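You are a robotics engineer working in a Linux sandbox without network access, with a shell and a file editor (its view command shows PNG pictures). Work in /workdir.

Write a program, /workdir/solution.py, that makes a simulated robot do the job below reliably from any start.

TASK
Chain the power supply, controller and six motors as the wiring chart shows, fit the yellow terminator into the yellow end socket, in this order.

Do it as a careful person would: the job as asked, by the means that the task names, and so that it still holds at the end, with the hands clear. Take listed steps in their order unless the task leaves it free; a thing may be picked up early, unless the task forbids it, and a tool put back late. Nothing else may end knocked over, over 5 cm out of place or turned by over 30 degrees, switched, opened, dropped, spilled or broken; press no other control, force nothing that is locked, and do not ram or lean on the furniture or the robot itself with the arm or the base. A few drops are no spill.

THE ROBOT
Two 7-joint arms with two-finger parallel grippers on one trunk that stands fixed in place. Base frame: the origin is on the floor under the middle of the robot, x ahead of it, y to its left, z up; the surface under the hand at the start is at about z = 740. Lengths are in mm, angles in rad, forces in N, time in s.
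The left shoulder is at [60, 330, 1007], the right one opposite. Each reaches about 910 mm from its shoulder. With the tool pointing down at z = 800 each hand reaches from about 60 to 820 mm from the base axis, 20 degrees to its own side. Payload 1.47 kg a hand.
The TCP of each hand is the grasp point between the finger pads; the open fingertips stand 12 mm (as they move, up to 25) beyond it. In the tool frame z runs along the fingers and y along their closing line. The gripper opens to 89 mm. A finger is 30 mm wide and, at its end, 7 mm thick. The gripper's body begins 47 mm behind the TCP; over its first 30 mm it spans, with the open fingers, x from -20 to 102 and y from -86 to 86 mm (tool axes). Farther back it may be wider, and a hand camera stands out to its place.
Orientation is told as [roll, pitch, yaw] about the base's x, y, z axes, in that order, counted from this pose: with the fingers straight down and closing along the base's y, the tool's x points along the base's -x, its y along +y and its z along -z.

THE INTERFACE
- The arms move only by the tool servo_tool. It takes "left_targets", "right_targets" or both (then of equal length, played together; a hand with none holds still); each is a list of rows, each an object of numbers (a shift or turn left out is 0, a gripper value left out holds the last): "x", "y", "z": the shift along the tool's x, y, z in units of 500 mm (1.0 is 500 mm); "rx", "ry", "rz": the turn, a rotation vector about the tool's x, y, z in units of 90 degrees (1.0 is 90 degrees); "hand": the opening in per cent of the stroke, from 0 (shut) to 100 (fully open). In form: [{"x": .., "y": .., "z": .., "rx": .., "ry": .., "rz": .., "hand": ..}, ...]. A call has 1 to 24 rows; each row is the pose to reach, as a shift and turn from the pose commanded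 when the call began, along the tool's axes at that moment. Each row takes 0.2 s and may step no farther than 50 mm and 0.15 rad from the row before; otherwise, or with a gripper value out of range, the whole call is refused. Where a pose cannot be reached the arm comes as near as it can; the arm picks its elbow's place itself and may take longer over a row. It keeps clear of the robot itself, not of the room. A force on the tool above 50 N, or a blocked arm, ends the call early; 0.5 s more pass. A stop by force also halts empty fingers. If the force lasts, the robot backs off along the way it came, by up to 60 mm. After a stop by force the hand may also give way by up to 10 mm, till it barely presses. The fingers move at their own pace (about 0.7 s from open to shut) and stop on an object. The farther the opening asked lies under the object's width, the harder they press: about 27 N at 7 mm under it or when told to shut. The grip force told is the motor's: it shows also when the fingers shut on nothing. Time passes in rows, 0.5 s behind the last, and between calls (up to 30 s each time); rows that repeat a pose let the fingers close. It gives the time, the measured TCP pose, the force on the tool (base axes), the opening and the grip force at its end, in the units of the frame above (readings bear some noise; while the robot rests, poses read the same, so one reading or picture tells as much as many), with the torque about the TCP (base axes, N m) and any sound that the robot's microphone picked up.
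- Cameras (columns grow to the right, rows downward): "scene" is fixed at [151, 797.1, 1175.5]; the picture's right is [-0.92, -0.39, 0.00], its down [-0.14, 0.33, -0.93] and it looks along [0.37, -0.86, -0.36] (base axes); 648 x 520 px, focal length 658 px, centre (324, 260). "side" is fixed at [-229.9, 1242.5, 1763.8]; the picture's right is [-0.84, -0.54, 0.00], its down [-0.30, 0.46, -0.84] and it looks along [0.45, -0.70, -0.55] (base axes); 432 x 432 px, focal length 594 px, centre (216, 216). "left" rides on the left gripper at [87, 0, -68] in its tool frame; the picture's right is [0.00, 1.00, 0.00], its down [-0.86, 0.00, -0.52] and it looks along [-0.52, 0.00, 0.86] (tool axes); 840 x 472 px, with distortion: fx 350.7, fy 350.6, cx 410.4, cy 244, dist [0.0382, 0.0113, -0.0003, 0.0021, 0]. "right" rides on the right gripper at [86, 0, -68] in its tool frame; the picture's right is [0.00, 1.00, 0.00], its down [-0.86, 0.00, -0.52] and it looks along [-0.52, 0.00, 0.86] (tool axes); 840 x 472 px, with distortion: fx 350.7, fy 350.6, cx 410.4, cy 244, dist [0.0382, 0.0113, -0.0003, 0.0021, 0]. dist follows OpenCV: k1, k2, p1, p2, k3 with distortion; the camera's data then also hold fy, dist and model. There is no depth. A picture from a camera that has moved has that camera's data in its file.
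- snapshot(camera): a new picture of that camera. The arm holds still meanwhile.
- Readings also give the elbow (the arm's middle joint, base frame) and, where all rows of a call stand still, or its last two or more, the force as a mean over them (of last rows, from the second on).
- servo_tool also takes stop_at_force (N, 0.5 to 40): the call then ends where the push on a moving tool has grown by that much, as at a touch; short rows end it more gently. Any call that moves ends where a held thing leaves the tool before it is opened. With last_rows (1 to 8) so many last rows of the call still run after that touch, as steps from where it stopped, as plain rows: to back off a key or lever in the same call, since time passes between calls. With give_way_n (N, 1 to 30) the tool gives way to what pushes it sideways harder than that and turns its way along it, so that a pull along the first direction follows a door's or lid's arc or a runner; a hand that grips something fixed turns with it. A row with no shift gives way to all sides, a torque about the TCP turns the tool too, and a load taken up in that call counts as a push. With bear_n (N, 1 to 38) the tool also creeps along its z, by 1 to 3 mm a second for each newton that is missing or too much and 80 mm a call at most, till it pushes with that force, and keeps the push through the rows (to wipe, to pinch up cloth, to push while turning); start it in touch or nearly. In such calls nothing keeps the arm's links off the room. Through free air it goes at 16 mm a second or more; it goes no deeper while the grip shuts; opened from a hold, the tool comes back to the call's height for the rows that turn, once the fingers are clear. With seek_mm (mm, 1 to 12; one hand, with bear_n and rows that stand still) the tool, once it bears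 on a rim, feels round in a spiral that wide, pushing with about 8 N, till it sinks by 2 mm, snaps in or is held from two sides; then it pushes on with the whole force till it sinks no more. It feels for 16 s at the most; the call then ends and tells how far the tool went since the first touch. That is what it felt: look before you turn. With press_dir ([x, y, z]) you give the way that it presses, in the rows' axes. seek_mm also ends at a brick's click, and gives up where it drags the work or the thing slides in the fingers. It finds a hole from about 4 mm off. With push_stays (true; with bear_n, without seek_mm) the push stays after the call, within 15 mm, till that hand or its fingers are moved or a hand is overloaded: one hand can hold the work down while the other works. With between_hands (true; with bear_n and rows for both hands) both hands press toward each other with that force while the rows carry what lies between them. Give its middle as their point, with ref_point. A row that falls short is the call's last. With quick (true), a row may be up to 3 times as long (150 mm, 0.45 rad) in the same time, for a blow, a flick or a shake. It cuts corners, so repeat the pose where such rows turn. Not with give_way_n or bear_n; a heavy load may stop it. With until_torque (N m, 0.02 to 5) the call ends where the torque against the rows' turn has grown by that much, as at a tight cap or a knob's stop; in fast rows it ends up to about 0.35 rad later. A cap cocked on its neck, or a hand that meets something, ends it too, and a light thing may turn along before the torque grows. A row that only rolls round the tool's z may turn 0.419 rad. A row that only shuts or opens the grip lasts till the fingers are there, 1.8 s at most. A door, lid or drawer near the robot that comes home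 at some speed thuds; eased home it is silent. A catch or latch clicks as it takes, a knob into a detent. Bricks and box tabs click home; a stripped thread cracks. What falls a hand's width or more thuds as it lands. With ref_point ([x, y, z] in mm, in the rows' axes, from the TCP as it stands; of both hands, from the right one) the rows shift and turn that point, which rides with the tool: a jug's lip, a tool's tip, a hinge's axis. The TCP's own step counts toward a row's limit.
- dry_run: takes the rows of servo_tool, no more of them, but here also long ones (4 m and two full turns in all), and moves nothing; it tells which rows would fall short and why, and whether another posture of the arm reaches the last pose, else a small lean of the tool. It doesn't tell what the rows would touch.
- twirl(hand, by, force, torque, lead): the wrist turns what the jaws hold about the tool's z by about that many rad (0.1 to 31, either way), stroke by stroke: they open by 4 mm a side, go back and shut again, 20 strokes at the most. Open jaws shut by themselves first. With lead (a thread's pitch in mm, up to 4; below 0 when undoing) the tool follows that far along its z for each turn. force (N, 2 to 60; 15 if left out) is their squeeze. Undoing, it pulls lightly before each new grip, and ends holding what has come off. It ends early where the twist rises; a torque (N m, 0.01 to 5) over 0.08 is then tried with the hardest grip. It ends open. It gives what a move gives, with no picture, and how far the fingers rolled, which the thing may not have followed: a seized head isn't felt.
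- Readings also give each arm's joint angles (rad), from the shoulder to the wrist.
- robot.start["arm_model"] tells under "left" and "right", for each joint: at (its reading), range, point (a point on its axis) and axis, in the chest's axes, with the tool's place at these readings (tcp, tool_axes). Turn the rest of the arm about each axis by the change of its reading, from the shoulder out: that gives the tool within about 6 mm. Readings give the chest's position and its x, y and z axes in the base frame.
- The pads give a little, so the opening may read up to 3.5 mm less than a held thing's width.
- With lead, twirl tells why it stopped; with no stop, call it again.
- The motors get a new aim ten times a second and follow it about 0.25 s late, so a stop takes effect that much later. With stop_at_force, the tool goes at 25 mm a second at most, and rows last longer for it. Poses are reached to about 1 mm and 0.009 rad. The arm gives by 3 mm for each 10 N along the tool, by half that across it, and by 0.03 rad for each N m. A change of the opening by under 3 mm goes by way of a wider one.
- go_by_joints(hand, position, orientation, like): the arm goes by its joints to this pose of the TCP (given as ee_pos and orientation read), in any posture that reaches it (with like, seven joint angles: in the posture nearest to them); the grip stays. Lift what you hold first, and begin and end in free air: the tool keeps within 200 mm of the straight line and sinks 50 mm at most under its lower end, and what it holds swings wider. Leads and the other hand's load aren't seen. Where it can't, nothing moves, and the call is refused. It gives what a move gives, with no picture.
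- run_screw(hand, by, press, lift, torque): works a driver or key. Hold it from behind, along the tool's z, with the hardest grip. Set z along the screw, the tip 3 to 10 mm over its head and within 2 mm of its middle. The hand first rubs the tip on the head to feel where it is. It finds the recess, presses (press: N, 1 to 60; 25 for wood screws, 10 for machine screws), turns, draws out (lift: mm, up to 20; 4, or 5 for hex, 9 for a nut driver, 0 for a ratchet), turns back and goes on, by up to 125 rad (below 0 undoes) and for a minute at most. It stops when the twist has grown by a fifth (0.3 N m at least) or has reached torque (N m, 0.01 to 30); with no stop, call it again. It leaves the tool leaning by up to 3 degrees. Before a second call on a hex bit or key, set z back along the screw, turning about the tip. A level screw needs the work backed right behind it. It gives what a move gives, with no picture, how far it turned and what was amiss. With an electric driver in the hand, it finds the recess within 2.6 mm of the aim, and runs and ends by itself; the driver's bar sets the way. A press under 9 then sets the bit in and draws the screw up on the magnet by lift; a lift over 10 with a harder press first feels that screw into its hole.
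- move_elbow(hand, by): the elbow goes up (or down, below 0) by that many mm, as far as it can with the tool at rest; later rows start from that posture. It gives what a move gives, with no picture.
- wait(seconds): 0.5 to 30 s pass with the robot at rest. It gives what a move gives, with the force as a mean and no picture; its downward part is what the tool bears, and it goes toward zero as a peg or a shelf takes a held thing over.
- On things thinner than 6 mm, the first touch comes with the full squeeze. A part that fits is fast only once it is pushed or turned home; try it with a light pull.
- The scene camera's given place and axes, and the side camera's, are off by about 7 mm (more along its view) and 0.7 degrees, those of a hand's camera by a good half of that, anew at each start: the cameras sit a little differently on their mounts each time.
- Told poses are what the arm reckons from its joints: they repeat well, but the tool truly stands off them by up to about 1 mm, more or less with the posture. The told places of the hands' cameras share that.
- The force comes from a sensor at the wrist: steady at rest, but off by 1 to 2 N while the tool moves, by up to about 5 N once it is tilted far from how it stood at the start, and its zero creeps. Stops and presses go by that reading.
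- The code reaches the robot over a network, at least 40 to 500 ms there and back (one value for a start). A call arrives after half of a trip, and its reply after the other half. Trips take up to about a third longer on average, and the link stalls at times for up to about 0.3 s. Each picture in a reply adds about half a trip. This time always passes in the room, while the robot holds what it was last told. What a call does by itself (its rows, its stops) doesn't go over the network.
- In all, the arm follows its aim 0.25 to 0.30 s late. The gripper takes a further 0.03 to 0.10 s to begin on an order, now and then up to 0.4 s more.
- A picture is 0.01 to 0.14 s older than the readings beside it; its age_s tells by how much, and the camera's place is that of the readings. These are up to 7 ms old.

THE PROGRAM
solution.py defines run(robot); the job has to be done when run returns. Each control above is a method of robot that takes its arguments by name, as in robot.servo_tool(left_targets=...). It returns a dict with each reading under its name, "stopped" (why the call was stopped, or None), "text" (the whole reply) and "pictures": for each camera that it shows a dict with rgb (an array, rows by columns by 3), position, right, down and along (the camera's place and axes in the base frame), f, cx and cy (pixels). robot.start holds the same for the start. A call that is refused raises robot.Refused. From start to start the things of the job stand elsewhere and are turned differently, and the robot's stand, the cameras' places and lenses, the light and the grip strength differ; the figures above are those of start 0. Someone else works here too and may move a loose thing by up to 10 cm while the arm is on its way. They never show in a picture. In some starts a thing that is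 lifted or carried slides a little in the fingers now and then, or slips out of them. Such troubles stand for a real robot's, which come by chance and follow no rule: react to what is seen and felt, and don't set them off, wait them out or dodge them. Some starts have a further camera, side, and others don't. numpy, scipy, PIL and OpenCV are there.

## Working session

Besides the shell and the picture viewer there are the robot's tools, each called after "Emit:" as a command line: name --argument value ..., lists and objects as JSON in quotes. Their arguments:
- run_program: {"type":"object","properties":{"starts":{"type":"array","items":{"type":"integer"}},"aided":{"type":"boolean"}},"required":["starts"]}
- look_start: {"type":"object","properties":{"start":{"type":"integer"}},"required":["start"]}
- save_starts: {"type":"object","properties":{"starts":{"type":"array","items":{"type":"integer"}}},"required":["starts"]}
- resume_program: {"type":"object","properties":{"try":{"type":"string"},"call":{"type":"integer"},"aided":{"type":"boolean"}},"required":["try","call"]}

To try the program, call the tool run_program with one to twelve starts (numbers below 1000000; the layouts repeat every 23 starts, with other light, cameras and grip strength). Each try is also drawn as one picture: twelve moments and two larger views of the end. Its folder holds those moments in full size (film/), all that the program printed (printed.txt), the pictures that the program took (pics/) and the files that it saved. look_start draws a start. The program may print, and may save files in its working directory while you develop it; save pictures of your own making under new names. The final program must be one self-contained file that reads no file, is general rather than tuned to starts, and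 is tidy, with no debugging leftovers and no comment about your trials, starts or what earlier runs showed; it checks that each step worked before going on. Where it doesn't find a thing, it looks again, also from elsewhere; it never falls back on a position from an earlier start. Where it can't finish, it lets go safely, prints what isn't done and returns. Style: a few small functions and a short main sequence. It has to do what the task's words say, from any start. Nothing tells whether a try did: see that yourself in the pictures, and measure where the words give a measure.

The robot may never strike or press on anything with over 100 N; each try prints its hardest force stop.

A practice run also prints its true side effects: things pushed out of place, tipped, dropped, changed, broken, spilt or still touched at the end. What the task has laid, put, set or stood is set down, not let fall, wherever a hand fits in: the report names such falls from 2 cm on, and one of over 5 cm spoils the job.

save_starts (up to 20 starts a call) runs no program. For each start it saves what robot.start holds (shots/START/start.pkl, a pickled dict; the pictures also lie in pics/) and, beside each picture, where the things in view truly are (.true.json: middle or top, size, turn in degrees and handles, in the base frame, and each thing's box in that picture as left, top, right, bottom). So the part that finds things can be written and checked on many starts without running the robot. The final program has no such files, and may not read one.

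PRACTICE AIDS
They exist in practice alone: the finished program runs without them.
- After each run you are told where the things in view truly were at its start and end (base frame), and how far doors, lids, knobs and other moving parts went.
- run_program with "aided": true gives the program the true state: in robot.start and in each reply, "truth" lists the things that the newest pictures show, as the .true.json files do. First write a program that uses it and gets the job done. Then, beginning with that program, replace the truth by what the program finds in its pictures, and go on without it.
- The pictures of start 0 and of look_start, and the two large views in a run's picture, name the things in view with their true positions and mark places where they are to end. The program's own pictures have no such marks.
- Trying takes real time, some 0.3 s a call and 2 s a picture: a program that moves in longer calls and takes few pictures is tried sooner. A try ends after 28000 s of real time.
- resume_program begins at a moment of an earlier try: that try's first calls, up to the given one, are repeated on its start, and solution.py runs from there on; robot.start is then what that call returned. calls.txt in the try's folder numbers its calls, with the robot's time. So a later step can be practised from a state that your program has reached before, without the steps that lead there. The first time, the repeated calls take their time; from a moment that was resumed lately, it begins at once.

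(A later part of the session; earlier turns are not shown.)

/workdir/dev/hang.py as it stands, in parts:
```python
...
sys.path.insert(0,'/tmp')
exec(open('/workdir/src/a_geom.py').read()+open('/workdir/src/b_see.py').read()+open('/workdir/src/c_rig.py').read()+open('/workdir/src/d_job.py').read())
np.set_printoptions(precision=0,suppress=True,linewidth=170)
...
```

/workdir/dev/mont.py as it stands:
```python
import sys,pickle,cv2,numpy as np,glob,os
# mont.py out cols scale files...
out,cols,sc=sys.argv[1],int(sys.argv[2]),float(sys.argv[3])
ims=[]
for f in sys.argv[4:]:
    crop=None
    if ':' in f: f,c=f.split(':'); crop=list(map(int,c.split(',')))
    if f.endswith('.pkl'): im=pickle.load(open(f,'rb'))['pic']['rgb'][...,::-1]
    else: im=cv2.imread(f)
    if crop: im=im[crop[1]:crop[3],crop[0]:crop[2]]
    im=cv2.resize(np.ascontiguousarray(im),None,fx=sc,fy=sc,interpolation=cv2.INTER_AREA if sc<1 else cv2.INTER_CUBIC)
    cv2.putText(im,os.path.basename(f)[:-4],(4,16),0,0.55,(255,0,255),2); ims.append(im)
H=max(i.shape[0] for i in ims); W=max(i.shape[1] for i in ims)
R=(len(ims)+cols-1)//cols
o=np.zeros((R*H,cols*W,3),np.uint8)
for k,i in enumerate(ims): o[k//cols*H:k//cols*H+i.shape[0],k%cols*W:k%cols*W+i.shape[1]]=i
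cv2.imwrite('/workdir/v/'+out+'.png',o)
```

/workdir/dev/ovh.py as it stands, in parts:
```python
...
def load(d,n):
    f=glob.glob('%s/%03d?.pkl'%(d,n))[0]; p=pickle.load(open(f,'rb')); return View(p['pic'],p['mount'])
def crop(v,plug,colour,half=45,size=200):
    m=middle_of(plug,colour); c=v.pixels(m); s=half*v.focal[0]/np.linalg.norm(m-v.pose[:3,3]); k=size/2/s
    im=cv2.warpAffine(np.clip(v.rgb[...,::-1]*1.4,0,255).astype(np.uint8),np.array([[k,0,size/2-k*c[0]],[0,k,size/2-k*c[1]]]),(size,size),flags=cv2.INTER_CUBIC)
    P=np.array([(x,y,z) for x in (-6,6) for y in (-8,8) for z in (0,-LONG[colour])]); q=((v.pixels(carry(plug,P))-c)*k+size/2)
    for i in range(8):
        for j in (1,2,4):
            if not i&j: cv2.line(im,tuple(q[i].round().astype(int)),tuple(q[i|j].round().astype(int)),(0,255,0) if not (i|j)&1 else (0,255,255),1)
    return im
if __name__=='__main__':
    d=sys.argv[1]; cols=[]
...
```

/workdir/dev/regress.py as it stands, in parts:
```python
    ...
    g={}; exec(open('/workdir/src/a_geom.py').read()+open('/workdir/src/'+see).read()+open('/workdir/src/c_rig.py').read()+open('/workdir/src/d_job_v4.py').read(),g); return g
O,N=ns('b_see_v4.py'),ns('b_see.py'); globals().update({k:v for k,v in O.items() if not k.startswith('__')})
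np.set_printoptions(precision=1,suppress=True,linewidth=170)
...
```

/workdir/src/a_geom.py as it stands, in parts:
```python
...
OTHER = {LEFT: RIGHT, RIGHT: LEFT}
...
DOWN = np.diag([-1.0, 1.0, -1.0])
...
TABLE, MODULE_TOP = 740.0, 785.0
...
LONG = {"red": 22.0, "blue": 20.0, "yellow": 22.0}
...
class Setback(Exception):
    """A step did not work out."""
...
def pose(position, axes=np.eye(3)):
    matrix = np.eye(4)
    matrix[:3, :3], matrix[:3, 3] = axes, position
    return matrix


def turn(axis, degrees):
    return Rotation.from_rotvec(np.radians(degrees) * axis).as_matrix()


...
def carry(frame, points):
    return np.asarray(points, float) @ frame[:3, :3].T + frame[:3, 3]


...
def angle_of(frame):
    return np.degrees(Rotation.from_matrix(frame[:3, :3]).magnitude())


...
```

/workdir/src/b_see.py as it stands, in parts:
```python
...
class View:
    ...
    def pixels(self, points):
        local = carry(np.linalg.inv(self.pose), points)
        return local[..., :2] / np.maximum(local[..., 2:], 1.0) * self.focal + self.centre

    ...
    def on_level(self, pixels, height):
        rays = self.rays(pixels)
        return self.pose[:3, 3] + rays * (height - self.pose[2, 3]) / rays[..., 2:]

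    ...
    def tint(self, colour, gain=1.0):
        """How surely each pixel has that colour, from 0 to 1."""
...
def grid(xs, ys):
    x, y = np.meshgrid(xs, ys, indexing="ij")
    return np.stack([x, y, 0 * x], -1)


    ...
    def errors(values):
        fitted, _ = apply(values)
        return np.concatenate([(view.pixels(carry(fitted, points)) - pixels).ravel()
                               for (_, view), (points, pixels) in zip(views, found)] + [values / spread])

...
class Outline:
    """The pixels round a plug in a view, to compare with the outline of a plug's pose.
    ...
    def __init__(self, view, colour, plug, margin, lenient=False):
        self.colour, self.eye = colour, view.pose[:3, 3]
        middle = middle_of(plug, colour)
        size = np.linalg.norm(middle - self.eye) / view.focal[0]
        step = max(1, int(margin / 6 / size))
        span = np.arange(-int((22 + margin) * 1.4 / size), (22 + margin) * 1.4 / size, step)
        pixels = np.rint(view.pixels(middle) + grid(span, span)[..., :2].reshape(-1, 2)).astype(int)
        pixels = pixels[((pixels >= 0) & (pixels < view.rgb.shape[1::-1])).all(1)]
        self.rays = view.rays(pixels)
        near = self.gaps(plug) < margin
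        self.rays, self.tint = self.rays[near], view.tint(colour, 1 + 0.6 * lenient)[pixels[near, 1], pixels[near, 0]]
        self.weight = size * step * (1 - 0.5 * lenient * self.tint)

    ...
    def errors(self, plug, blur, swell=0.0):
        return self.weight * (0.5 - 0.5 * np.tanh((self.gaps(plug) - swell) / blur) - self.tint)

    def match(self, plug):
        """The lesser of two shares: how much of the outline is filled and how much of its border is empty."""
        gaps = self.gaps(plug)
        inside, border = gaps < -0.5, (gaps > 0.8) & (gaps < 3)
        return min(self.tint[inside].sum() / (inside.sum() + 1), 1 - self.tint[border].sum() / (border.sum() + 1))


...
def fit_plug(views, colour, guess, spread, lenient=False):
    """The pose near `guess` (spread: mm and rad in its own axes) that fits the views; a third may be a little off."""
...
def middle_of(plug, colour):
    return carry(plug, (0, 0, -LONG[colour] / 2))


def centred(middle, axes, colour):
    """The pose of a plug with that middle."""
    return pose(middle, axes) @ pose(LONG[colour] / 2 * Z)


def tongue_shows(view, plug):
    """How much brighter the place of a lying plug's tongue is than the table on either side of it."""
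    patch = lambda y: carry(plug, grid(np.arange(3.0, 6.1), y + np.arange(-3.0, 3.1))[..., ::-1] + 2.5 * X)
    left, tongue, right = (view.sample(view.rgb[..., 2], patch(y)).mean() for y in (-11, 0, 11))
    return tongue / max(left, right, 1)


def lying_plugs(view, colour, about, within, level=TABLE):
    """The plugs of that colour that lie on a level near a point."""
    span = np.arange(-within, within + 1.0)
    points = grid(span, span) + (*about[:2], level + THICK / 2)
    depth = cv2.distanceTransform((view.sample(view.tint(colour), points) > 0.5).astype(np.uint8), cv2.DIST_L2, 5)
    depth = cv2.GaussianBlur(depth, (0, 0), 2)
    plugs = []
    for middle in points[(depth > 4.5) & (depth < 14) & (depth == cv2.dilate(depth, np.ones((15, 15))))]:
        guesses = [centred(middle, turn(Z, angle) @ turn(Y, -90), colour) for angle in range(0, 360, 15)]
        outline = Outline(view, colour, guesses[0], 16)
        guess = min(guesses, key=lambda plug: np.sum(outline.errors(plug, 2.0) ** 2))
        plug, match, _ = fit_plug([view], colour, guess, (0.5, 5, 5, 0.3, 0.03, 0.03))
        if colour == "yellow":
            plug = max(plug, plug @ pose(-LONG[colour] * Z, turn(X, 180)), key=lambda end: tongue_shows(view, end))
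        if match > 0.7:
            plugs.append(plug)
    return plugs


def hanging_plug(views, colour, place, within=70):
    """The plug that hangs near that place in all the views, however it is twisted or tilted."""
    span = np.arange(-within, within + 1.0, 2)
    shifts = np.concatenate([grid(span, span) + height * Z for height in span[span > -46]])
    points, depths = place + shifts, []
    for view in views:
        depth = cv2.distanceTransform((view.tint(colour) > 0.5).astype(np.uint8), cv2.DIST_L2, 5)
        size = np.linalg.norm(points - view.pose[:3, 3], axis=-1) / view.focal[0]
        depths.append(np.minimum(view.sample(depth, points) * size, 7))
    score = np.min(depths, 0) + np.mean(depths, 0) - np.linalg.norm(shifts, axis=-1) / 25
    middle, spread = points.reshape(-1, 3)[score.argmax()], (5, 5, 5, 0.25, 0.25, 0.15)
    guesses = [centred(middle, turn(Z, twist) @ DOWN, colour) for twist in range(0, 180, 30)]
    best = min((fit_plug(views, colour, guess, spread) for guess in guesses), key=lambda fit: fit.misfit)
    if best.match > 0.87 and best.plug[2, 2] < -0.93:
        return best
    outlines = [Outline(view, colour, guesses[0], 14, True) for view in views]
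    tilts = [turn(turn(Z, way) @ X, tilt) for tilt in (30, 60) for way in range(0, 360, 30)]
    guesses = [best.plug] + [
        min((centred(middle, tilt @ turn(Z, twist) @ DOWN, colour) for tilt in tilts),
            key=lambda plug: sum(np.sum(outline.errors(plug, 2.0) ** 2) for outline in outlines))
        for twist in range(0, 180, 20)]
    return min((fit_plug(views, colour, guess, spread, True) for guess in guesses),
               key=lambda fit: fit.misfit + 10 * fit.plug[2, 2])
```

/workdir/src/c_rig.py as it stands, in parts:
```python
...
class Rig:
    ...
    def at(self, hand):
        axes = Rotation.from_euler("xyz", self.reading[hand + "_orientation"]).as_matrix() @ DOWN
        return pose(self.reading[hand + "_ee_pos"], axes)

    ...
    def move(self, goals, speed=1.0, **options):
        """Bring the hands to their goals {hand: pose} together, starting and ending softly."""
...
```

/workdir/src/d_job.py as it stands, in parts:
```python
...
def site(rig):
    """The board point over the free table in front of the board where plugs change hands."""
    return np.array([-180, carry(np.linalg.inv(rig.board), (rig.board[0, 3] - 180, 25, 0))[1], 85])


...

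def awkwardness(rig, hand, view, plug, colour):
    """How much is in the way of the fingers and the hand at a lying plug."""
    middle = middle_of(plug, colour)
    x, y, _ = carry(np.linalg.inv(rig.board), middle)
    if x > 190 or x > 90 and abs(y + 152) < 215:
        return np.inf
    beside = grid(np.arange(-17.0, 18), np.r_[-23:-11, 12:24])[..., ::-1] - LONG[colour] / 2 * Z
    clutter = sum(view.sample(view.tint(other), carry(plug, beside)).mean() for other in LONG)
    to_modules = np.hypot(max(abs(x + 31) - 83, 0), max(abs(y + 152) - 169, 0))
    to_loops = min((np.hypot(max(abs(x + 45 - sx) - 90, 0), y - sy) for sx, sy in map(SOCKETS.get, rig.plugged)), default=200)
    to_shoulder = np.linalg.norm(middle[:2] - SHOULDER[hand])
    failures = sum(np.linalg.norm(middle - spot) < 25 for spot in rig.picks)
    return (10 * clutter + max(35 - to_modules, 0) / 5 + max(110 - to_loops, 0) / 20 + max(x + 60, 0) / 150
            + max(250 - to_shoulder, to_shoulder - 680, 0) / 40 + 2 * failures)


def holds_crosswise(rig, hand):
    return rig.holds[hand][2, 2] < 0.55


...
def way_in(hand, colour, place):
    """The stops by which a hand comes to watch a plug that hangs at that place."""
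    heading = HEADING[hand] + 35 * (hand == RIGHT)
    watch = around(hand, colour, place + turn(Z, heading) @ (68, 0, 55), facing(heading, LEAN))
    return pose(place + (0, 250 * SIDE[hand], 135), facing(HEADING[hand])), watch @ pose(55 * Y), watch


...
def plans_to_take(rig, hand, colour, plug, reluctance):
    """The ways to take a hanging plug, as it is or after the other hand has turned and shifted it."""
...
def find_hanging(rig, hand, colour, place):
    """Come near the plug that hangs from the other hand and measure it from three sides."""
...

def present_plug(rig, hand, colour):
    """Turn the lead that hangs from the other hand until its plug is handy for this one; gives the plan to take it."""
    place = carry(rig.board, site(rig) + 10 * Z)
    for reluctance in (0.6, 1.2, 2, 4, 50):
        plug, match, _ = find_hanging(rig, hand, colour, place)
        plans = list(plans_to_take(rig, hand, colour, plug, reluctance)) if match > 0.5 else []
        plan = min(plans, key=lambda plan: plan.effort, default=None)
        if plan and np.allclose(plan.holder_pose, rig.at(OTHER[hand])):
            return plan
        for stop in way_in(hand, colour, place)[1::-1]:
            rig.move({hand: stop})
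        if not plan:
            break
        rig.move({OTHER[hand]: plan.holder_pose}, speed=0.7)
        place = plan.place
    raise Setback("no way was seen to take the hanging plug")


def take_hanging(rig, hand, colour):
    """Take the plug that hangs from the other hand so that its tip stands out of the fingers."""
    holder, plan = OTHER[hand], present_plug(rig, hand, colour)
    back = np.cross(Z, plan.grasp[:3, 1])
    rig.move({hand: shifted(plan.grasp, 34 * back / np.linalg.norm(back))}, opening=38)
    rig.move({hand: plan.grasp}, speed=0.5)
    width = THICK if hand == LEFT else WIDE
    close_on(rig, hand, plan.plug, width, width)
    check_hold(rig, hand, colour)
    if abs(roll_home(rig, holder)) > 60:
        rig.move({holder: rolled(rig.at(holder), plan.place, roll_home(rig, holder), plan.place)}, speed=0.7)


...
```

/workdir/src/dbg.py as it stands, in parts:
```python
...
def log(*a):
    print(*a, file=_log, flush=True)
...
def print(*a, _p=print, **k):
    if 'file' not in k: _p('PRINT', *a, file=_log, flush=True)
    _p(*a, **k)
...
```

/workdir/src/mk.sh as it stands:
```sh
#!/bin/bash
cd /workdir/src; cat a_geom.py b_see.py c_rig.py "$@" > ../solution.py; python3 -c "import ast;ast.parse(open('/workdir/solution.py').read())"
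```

```bash
cd /workdir; awk '/>> take_hanging left blue #323/,/SETBACK/' runs/025_start30/log.txt | grep "pic" | tr '\n' ' '; awk '/>> pick_up blue #429/,/SETBACK/' runs/025_start30/log.txt | cut -c1-130; grep -h "^hang off" runs/025_start*/log.txt | sed 's/.*match //' | sort -n | tr '\n' ' '; python3 - <<'E'
import glob,re
for s in (29,30,25):
    L=open(f'/workdir/runs/025_start{s}/log.txt').read().split('\n')
    print(s,[(L[i-1].split()[-1],l.split()[-1]) for i,l in enumerate(L) if l.startswith('hang off') and 0<int(l.split()[-1])<70])
E
```

```text
   pic 062r    pic 063l    pic 064l >> pick_up blue #429
  #430 t1018 servo l (400,400,1080) w88.9 F1 q -0.0 -0.4 -0.1 2.1 -0.1 1.4 -0.1 r (448,-342,1075) w88.9 F1 q -0.0 -0.5 -0.0 2.3 0.
   pic 082r
   awk 0.0 [-187.7 -318.2  -39. ]
  #432 t1022 servo r (350,-187,969) w88.9 F1 q -0.1 -0.6 0.5 2.5 0.3 1.2 1.3  
  #433 t1024 move_ r (350,-187,969) w88.9 F1 q 0.1 -0.5 0.3 2.5 0.2 1.2 1.3  
  #434 t1026 servo r (340,-168,836) w49.9 F1 q 0.1 -0.3 0.4 2.7 0.2 0.7 1.4  
   pic 083r
close moved [5.5 2.3 0.1] blue at [ 353.3 -184.8  746. ] yaw 15 tilt 89 match 79
  #436 t1028 servo r (353,-185,789) w28.1 F1 q -0.0 -0.1 0.5 2.8 0.1 0.5 1.7  
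  #437 t1030 servo r (354,-184,770) w28.1 F1 q -0.0 -0.0 0.5 2.8 0.0 0.4 1.7  
  #438 t1031 servo r (355,-183,773) w0.0 F6 q -0.0 -0.0 0.5 2.8 0.1 0.4 1.7  
  #439 t1033 servo r (353,-185,770) w29.9 F1 q -0.0 -0.0 0.5 2.8 0.1 0.4 1.7  
SETBACK the right fingers shut to 0.0 mm, which is not a plug
0 0 0 0 43 45 51 51 52 52 53 54 55 56 58 58 58 58 59 61 61 64 64 64 64 64 65 65 66 66 67 68 69 70 71 72 72 73 73 75 76 76 77 79 82 82 82 84 85 88 88 89 90 90 90 90 91 91 91 91 91 91 91 92 92 92 92 92 92 92 92 92 92 92 93 93 93 93 93 93 93 93 93 93 93 93 93 93 93 94 94 94 94 94 94 94 94 94 94 94 94 94 94 94 94 94 94 94 94 95 95 95 95 95 95 95 95 95 95 95 95 95 95 95 95 95 95 95 95 96 96 96 96 29 [('011r', '58'), ('077l', '61'), ('090l', '54'), ('094l', '64')]
30 [('011r', '52'), ('047l', '66'), ('064l', '45'), ('067l', '43'), ('089l', '65'), ('109l', '55')]
25 [('011r', '64'), ('072l', '65'), ('156l', '68')]
```

```bash
cd /workdir; python3 dev/ovh.py runs/025_start30 11 47 64 89 109; cp v/h.png v/h1.png; python3 dev/ovh.py runs/025_start29 77 90 94; d=runs/025_start30; python3 dev/mont.py m 2 0.7 $d/082r.pkl:200,60,620,400 $d/083r.pkl:200,60,620,400; python3 - <<'E'
import cv2,numpy as np
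a,b,c=[cv2.imread('/workdir/v/%s.png'%n) for n in ('h1','h','m')]
top=np.hstack([a,b]); c=np.pad(c,((0,0),(0,top.shape[1]-c.shape[1]),(0,0)))
cv2.imwrite('/workdir/v/h.png',np.vstack([top,c]))
E
```

```text
(no output)
```

View /workdir/v/h.png

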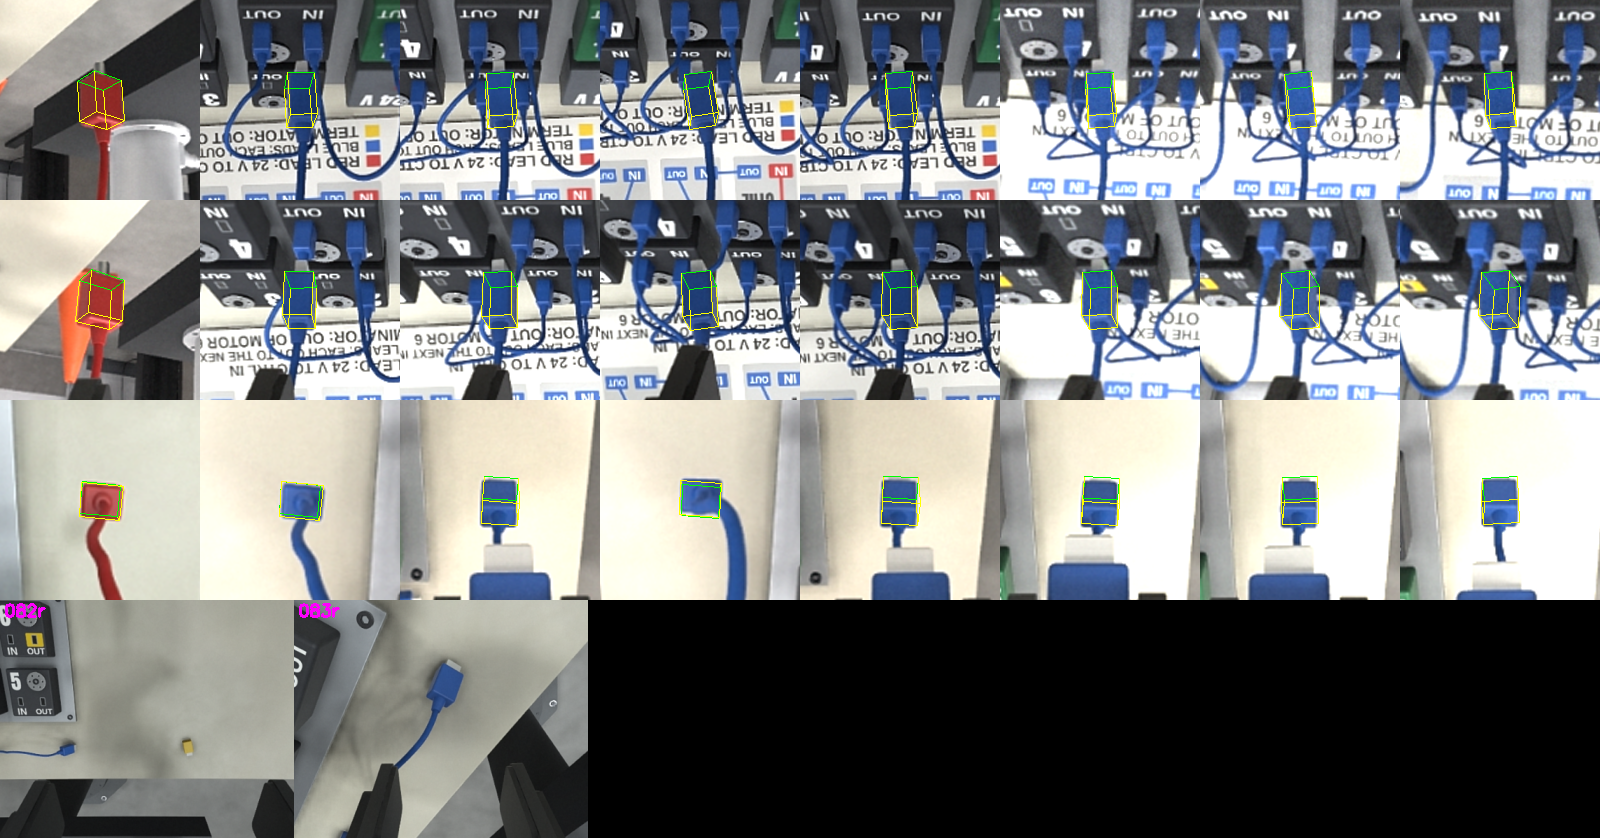

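```bash
cd /workdir/src; cp b_see.py b_see_v5.py; python3 - <<'E'
s=open('b_see.py').read()
old=s[s.index("        plug, match, _ = fit_plug([view], colour, guess, (0.5, 5, 5, 0.3, 0.03, 0.03))"):s.index("    return plugs\n")]
new='''        first = fit_plug([view], colour, guess, spread)
        second = fit_plug([view], colour, reverse(first.plug, colour), spread)
        fit = min(first, second, key=lambda fit: -tongue_shows(view, fit.plug) if colour == "yellow" else fit.misfit)
        if fit.match > 0.7:
            plugs.append(fit.plug)
'''
s=s.replace(old,new).replace("    plugs = []\n","    plugs, spread = [], (0.5, 5, 5, 0.3, 0.03, 0.03)\n")
s=s.replace('''def tongue_shows(''','''def reverse(plug, colour):
    """A plug's pose turned end for end."""
    return plug @ pose(-LONG[colour] * Z, turn(X, 180))


def tongue_shows(''')
s=s.replace("self.colour, self.eye = colour, view.pose[:3, 3]","self.colour, self.eye, self.lenient = colour, view.pose[:3, 3], lenient")
s=s.replace('''        return min(self.tint[inside].sum() / (inside.sum() + 1), 1 - self.tint[border].sum() / (border.sum() + 1))''',
'''        filled, spilt = (self.tint[part].sum() / (part.sum() + 1) for part in (inside, border))
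        return min(filled, 1 - spilt / (1 + self.lenient))''')
open('b_see.py','w').write(s)
E
cd ../dev; cat > reg_lying.py <<'E'
import sys,pickle,glob,re
def mod(n):
    g={}; exec(open('/workdir/src/a_geom.py').read()+open('/workdir/src/%s.py'%n).read(),g); return g
O,N=mod('b_see_v5'),mod('b_see'); np=N['np']; np.set_printoptions(precision=1,suppress=True,linewidth=170)
fits=[]; f0=N['fit_plug']
def f1(*a,**k): r=f0(*a,**k); fits.append(r); return r
N['fit_plug']=f1
n=0; ratios=[]; dev=[]
for f in sorted(glob.glob('/workdir/runs/%s*/log.txt'%sys.argv[1])):
    L=open(f).read().split('\n')
    for i,l in enumerate(L):
        m=re.match(r'close moved \[([^\]]*)\] (\w+) at \[([^\]]*)\]',l)
        if not m: continue
        p=pickle.load(open(f[:-7]+L[i-1].split()[-1]+'.pkl','rb')); at=np.array(m[3].split(),float); c=m[2]
        fits.clear(); r=[]
        for G in (O,N):
            P=G['lying_plugs'](G['View'](p['pic'],p['mount']),c,at,25)
            r.append(min(P,key=lambda q:np.linalg.norm(N['middle_of'](q,c)-at)) if P else None)
        n+=1
        if len(fits)==2 and c!='yellow': ratios.append((round(max(x.misfit for x in fits)/min(x.misfit for x in fits),1),f[14:25],L[i-1].split()[-1]))
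        if r[1] is None or r[0] is None: print(f[14:26],L[i-1].strip(),'none',r[0] is None,r[1] is None); continue
        d=np.linalg.inv(r[0])@r[1]; dev.append(np.linalg.norm(d[:3,3]))
        if np.linalg.norm(d[:3,3])>1 or N['angle_of'](d)>3: print(f[14:26],L[i-1].strip(),c,d[:3,3],round(N['angle_of'](d)),[(round(x.match,2),round(x.misfit)) for x in fits])
print(n,'median dev',np.median(dev),sorted(ratios)[:12])
E
time python3 reg_lying.py '02[345]'
```

```text
023_start0/l pic 018l blue [ -0.3  -0.3 -22.2] 178 [(np.float64(0.86), 43), (np.float64(0.87), 23)]
023_start3/l pic 028l blue [ -0.4   3.3 -23.9] 164 [(np.float64(0.77), 55), (np.float64(0.83), 42)]
023_start5/l pic 026l blue [ -0.4   1.7 -24.3] 168 [(np.float64(0.77), 53), (np.float64(0.83), 43)]
025_start30/ pic 083r blue [ -0.2  -1.3 -23.5] 174 [(np.float64(0.79), 52), (np.float64(0.83), 32)]
025_start34/ pic 083l blue [ -0.2  -0.2 -22.3] 179 [(np.float64(0.87), 38), (np.float64(0.97), 11)]
213 median dev 8.526512829121202e-14 [(np.float64(1.1), '024_start12', '032l'), (np.float64(1.2), '023_start12', '012l'), (np.float64(1.2), '023_start12', '023l'), (np.float64(1.2), '023_start5/', '026l'), (np.float64(1.2), '024_start15', '010l'), (np.float64(1.2), '024_start15', '014l'), (np.float64(1.2), '024_start6/', '034l'), (np.float64(1.2), '024_start6/', '036l'), (np.float64(1.3), '023_start0/', '033l'), (np.float64(1.3), '023_start0/', '045l'), (np.float64(1.3), '023_start12', '021l'), (np.float64(1.3), '023_start15', '036l')]
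real	2m4.214s
user	3m23.475s
sys	0m2.693s
```

```bash
cd /workdir/dev; cat > ovl.py <<'E'
from ovh import *
import re
def close_at(d,name):
    L=open(d+'/log.txt').read().split('\n'); i=L.index('   pic '+name)
    m=re.match(r'close moved \[([^\]]*)\] (\w+) at \[([^\]]*)\]',L[i+1]); return np.array(m[3].split(),float),m[2]
if __name__=='__main__':
  cols=[]
  for a in sys.argv[1:]:
    d,name=a.split(':'); d='/workdir/runs/'+d; at,c=close_at(d,name); v=load(d,int(name[:3]))
    P=lying_plugs(v,c,at,25); p=min(P,key=lambda q:np.linalg.norm(middle_of(q,c)-at))
    im=crop(v,p,c,32,160); v.rgb=np.dstack([v.tint(c)*180]*3); cols.append(np.vstack([im,crop(v,p,c,32,160)]))
  cv2.imwrite('/workdir/v/h.png',np.hstack(cols))
E
python3 ovl.py 025_start25:078l 025_start25:094l 025_start30:083r 025_start34:083l 023_start3:028l 023_start12:012l 023_start12:023l 024_start15:010l 024_start6:034l 024_start12:032l
```

```text
(no output)
```

View /workdir/v/h.png

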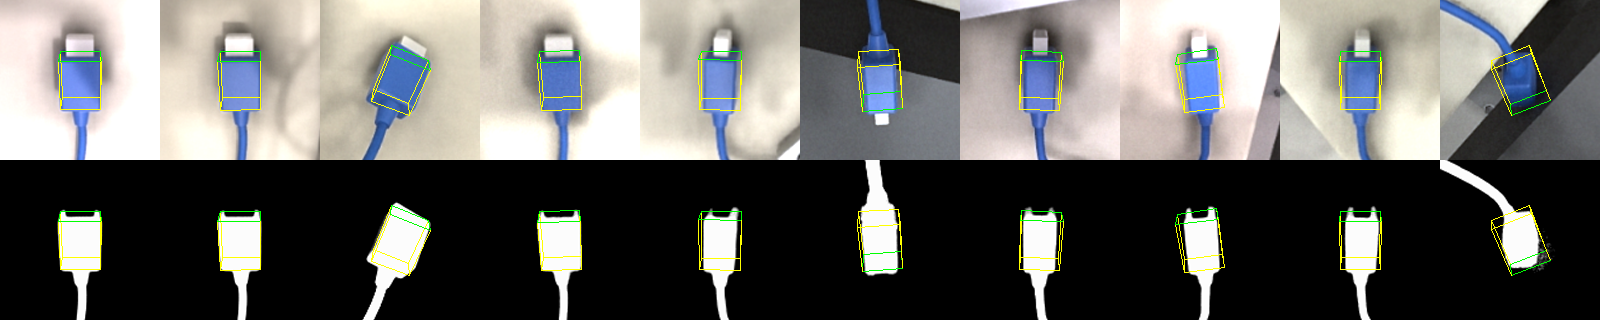

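```bash
cd /workdir/dev; cat > jit.py <<'E'
from ovl import *
O={}; exec(open('/workdir/src/a_geom.py').read()+open('/workdir/src/b_see_v5.py').read(),O)
rng=np.random.default_rng(0)
for a in '025_start25:078l 025_start25:094l 025_start34:083l 025_start30:083r 023_start3:028l'.split():
    d,name=a.split(':'); d='/workdir/runs/'+d; at,c=close_at(d,name); v=load(d,int(name[:3])); ref=lying_plugs(v,c,at,25)[0]; out=[]
    for f in (O['lying_plugs'],lying_plugs):
        out.append(''.join(''.join('+' if p[:3,2]@ref[:3,2]>0 else '-' for p in f(v,c,at+rng.uniform(-3,3,3),25))+' ' for _ in range(8)))
    print(a,out)
E
python3 jit.py; cat > amb.py <<'E'
from ovh import *
import re
rows=[]
for d in sorted(glob.glob('/workdir/runs/025_start*')+glob.glob('/workdir/runs/019_start*')):
    L=open(d+'/log.txt').read().split('\n')
    for i,l in enumerate(L):
        m=re.match(r'hang off .*\] (\w+) at .* tilt (\d+) match (\d+)',l)
        if not m or int(m[3])==0: continue
        if int(m[2])<12 and (len(rows)%1 or hash(l)%4): continue
        n=int(L[i-1].split()[-1][:3]); views=[load(d,n-k) for k in range(3)]; c=m[1]
        exp,plug=pickle.load(open(glob.glob('%s/hang%03d?.pkl'%(d,n))[0],'rb'))
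        sp=(5,5,5,.25,.25,.15); a=fit_plug(views,c,plug,sp,True)
        alts=[fit_plug(views,c,plug@pose((0,0,0),turn(Z,t)),sp,True) for t in (70,90,110)]
        alts=[b for b in alts if abs(b.plug[:3,1]@a.plug[:3,1])<0.8]; b=min(alts,key=lambda f:f.misfit)
        rows.append((round(b.misfit-a.misfit,1),round(a.misfit),d[-7:],n,'t'+m[2]))
print(len(rows),*sorted(rows)[:30],sep=' '); print(np.percentile([r[0] for r in rows],[10,25,50,75]))
E
time python3 amb.py | sed 's/np.float64//g; s/[(),]/ /g; s/  */ /g; s/start//g'
```

```text
025_start25:078l ['- + + + + + - + ', '+ + + + + + + + ']
025_start25:094l ['+ + + + + - + - ', '+ + + + + + + + ']
025_start34:083l ['- + + + + + + - ', '+ + + + + + + + ']
025_start30:083r ['- - - - - - - - ', '+ + + + + + + + ']
023_start3:028l ['+ + + - - + + - ', '+ + + + + + + + ']
70 -20.4 38 '25' 131 't15' -20.2 38 '25' 116 't16' -19.8 37 '25' 122 't17' -19.1 38 '25' 137 't17' 7.0 27 '17' 24 't10' 7.0 35 '34' 39 't12' 8.2 34 '24' 51 't13' 8.6 26 '_5' 27 't50' 10.5 27 '24' 39 't16' 11.6 29 '26' 27 't8' 12.6 21 '17' 21 't10' 13.3 18 '_5' 33 't51' 14.5 21 '19' 26 't39' 14.5 35 '25' 153 't13' 14.8 25 '_5' 15 't8' 15.1 29 '34' 27 't7' 15.3 23 '25' 31 't15' 16.1 24 '29' 27 't9' 16.6 22 '12' 11 't1' 16.7 23 '25' 47 't6' 16.8 24 '25' 35 't21' 17.0 17 '_5' 30 't53' 17.1 18 '19' 32 't37' 17.8 19 '24' 60 't3' 17.9 16 '17' 32 't42' 18.3 32 '30' 11 't3' 18.7 25 '19' 19 't26' 19.3 22 '25' 59 't8' 19.5 22 '15' 11 't1' 21.1 20 '_4' 24 't59' 
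[ 8.6 16.2 23.9 41.3]
real	2m10.187s
user	3m55.714s
sys	0m0.886s
```

```bash
cd /workdir/src; python3 - <<'E'
s=open('b_see.py').read()
old=s[s.index("    middle, spread = points.reshape(-1, 3)[score.argmax()]"):]
new='''    middle = points.reshape(-1, 3)[score.argmax()]
    upright_fit = best_fit(views, colour, [centred(middle, turn(Z, twist) @ DOWN, colour) for twist in range(0, 180, 30)])
    if upright_fit.match > 0.87 and upright_fit.plug[2, 2] < -0.93:
        return upright_fit
    outlines = [Outline(view, colour, centred(middle, DOWN, colour), 14, True) for view in views]
    tilts = [turn(turn(Z, way) @ X, tilt) for tilt in (30, 60) for way in range(0, 360, 30)]
    guesses = [min((centred(middle, tilt @ turn(Z, twist) @ DOWN, colour) for tilt in tilts),
                   key=lambda plug: sum(np.sum(outline.errors(plug, 2.0) ** 2) for outline in outlines))
               for twist in range(0, 180, 20)]
    return best_fit(views, colour, [upright_fit.plug] + guesses, True)


'''
s=s.replace(old,new)
s=s.replace('''def hanging_plug(''','''def best_fit(views, colour, guesses, lenient=False):
    """The best fit of a hanging plug from several guesses, tried once more with its width and thickness swapped."""
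    for _ in range(2):
        fits = [fit_plug(views, colour, guess, (5, 5, 5, 0.25, 0.25, 0.15), lenient) for guess in guesses]
        best = min(fits, key=lambda fit: fit.misfit + 10 * fit.plug[2, 2])
        guesses = [best.plug @ pose((0, 0, 0), turn(Z, twist)) for twist in (0, 75, 105)]
    return best


def hanging_plug(''')
open('b_see.py','w').write(s)

s=open('d_job.py').read()
old=s[s.index("def awkwardness("):s.index("    beside = grid(np.arange(-17.0, 18)")]
new='''def from_modules(rig, point):
    x, y, _ = carry(np.linalg.inv(rig.board), point)
    return np.hypot(max(abs(x + 31) - 83, 0), max(abs(y + 152) - 169, 0))


def awkwardness(rig, hand, view, plug, colour):
    """How much is in the way of the fingers and the hand at a lying plug; one that shows over the modules is plugged in."""
    middle = middle_of(plug, colour)
    x, y, _ = carry(np.linalg.inv(rig.board), middle)
    to_modules = from_modules(rig, middle)
    if x > 190 or x > 90 and abs(y + 152) < 215 or not to_modules * from_modules(rig, view.on_level(view.pixels(middle), MODULE_TOP)):
        return np.inf
'''
s=s.replace(old,new).replace("    to_modules = np.hypot(max(abs(x + 31) - 83, 0), max(abs(y + 152) - 169, 0))\n","")
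s=s.replace("if match > 0.5 else []","if match > 0.6 else []")
open('d_job.py','w').write(s)
E
cd ../dev; cat > reg_hang.py <<'E'
from ovh import *
import re,time
from multiprocessing import Pool
def one(a):
    d,n,c,m0=a; views=[load(d,n-k) for k in range(3)]
    exp,plug=pickle.load(open(glob.glob('%s/hang%03d?.pkl'%(d,n))[0],'rb'))
    t=time.process_time(); f=hanging_plug(views,c,exp); t=time.process_time()-t
    D=np.linalg.inv(plug)@f.plug; ang=min(angle_of(D),angle_of(D@pose((0,0,0),turn(Z,180))))
    return d[-7:],n,m0,round(f.match*100),round(ang),round(np.linalg.norm(middle_of(plug,c)-middle_of(f.plug,c)),1),round(t,1)
jobs=[]
for d in sorted(sum((glob.glob('/workdir/runs/%s'%p) for p in sys.argv[1:]),[])):
    L=open(d+'/log.txt').read().split('\n')
    for i,l in enumerate(L):
        m=re.match(r'hang off .*\] (\w+) at .* tilt (\d+) match (\d+)',l)
        if m: jobs.append((d,int(L[i-1].split()[-1][:3]),m[1],int(m[3])))
R=Pool(2).map(one,jobs)
print(len(R),'time',np.percentile([r[6] for r in R],[50,90,100]),'angle',np.percentile([r[4] for r in R],[50,90]))
for r in R:
    if r[4]>5 or r[5]>1.5 or r[3]<72: print(*r)
E
time OMP_NUM_THREADS=1 OPENBLAS_NUM_THREADS=1 python3 reg_hang.py '025_start*' '019_start*'
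```

```text
175 time [ 4.   9.3 13. ] angle [0. 1.]
start25 81 0 0 5 1.9 8.9
start25 84 0 0 5 1.6 9.3
start25 97 0 0 6 1.9 10.0
start25 100 0 0 6 1.9 9.9
start25 116 91 95 88 0.9 3.9
start25 122 93 96 88 0.8 4.1
start25 131 92 95 88 0.9 3.0
start25 137 92 95 88 0.8 3.4
start31 64 51 78 10 0.5 9.7
real	9m23.527s
user	16m37.542s
sys	0m3.538s
```

```bash
cd /workdir/src; python3 - <<'E'
s=open('d_job.py').read()
old=s[s.index("def present_plug("):s.index("def take_hanging(")]
new='''def present_plug(rig, hand, colour):
    """Turn the lead that hangs from the other hand until its plug is handy for this one; gives the plan to take it."""
    holder, place = OTHER[hand], carry(rig.board, site(rig) + 10 * Z)
    for reluctance in (0.6, 1.2, 2, 4, 50):
        plug, match, _ = find_hanging(rig, hand, colour, place)
        plans = list(plans_to_take(rig, hand, colour, plug, reluctance)) if match > 0.6 else []
        plan = min(plans, key=lambda plan: plan.effort, default=None)
        if plan and np.allclose(plan.holder_pose, rig.at(holder)):
            return plan
        for stop in way_in(hand, colour, place)[1::-1]:
            rig.move({hand: stop})
        if not plan:
            break
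        rig.move({holder: plan.holder_pose}, speed=0.7)
        place = plan.place
    if match < 0.2 and holds_crosswise(rig, holder):  # the lead may leave the fingers on their other side
        rig.holds[holder] = reverse(rig.holds[holder], colour)
    raise Setback("no way was seen to take the hanging plug")


'''
s=s.replace(old,new)
open('d_job.py','w').write(s)
E
./mk.sh d_job.py dbg.py
```

```text
(no output)
```

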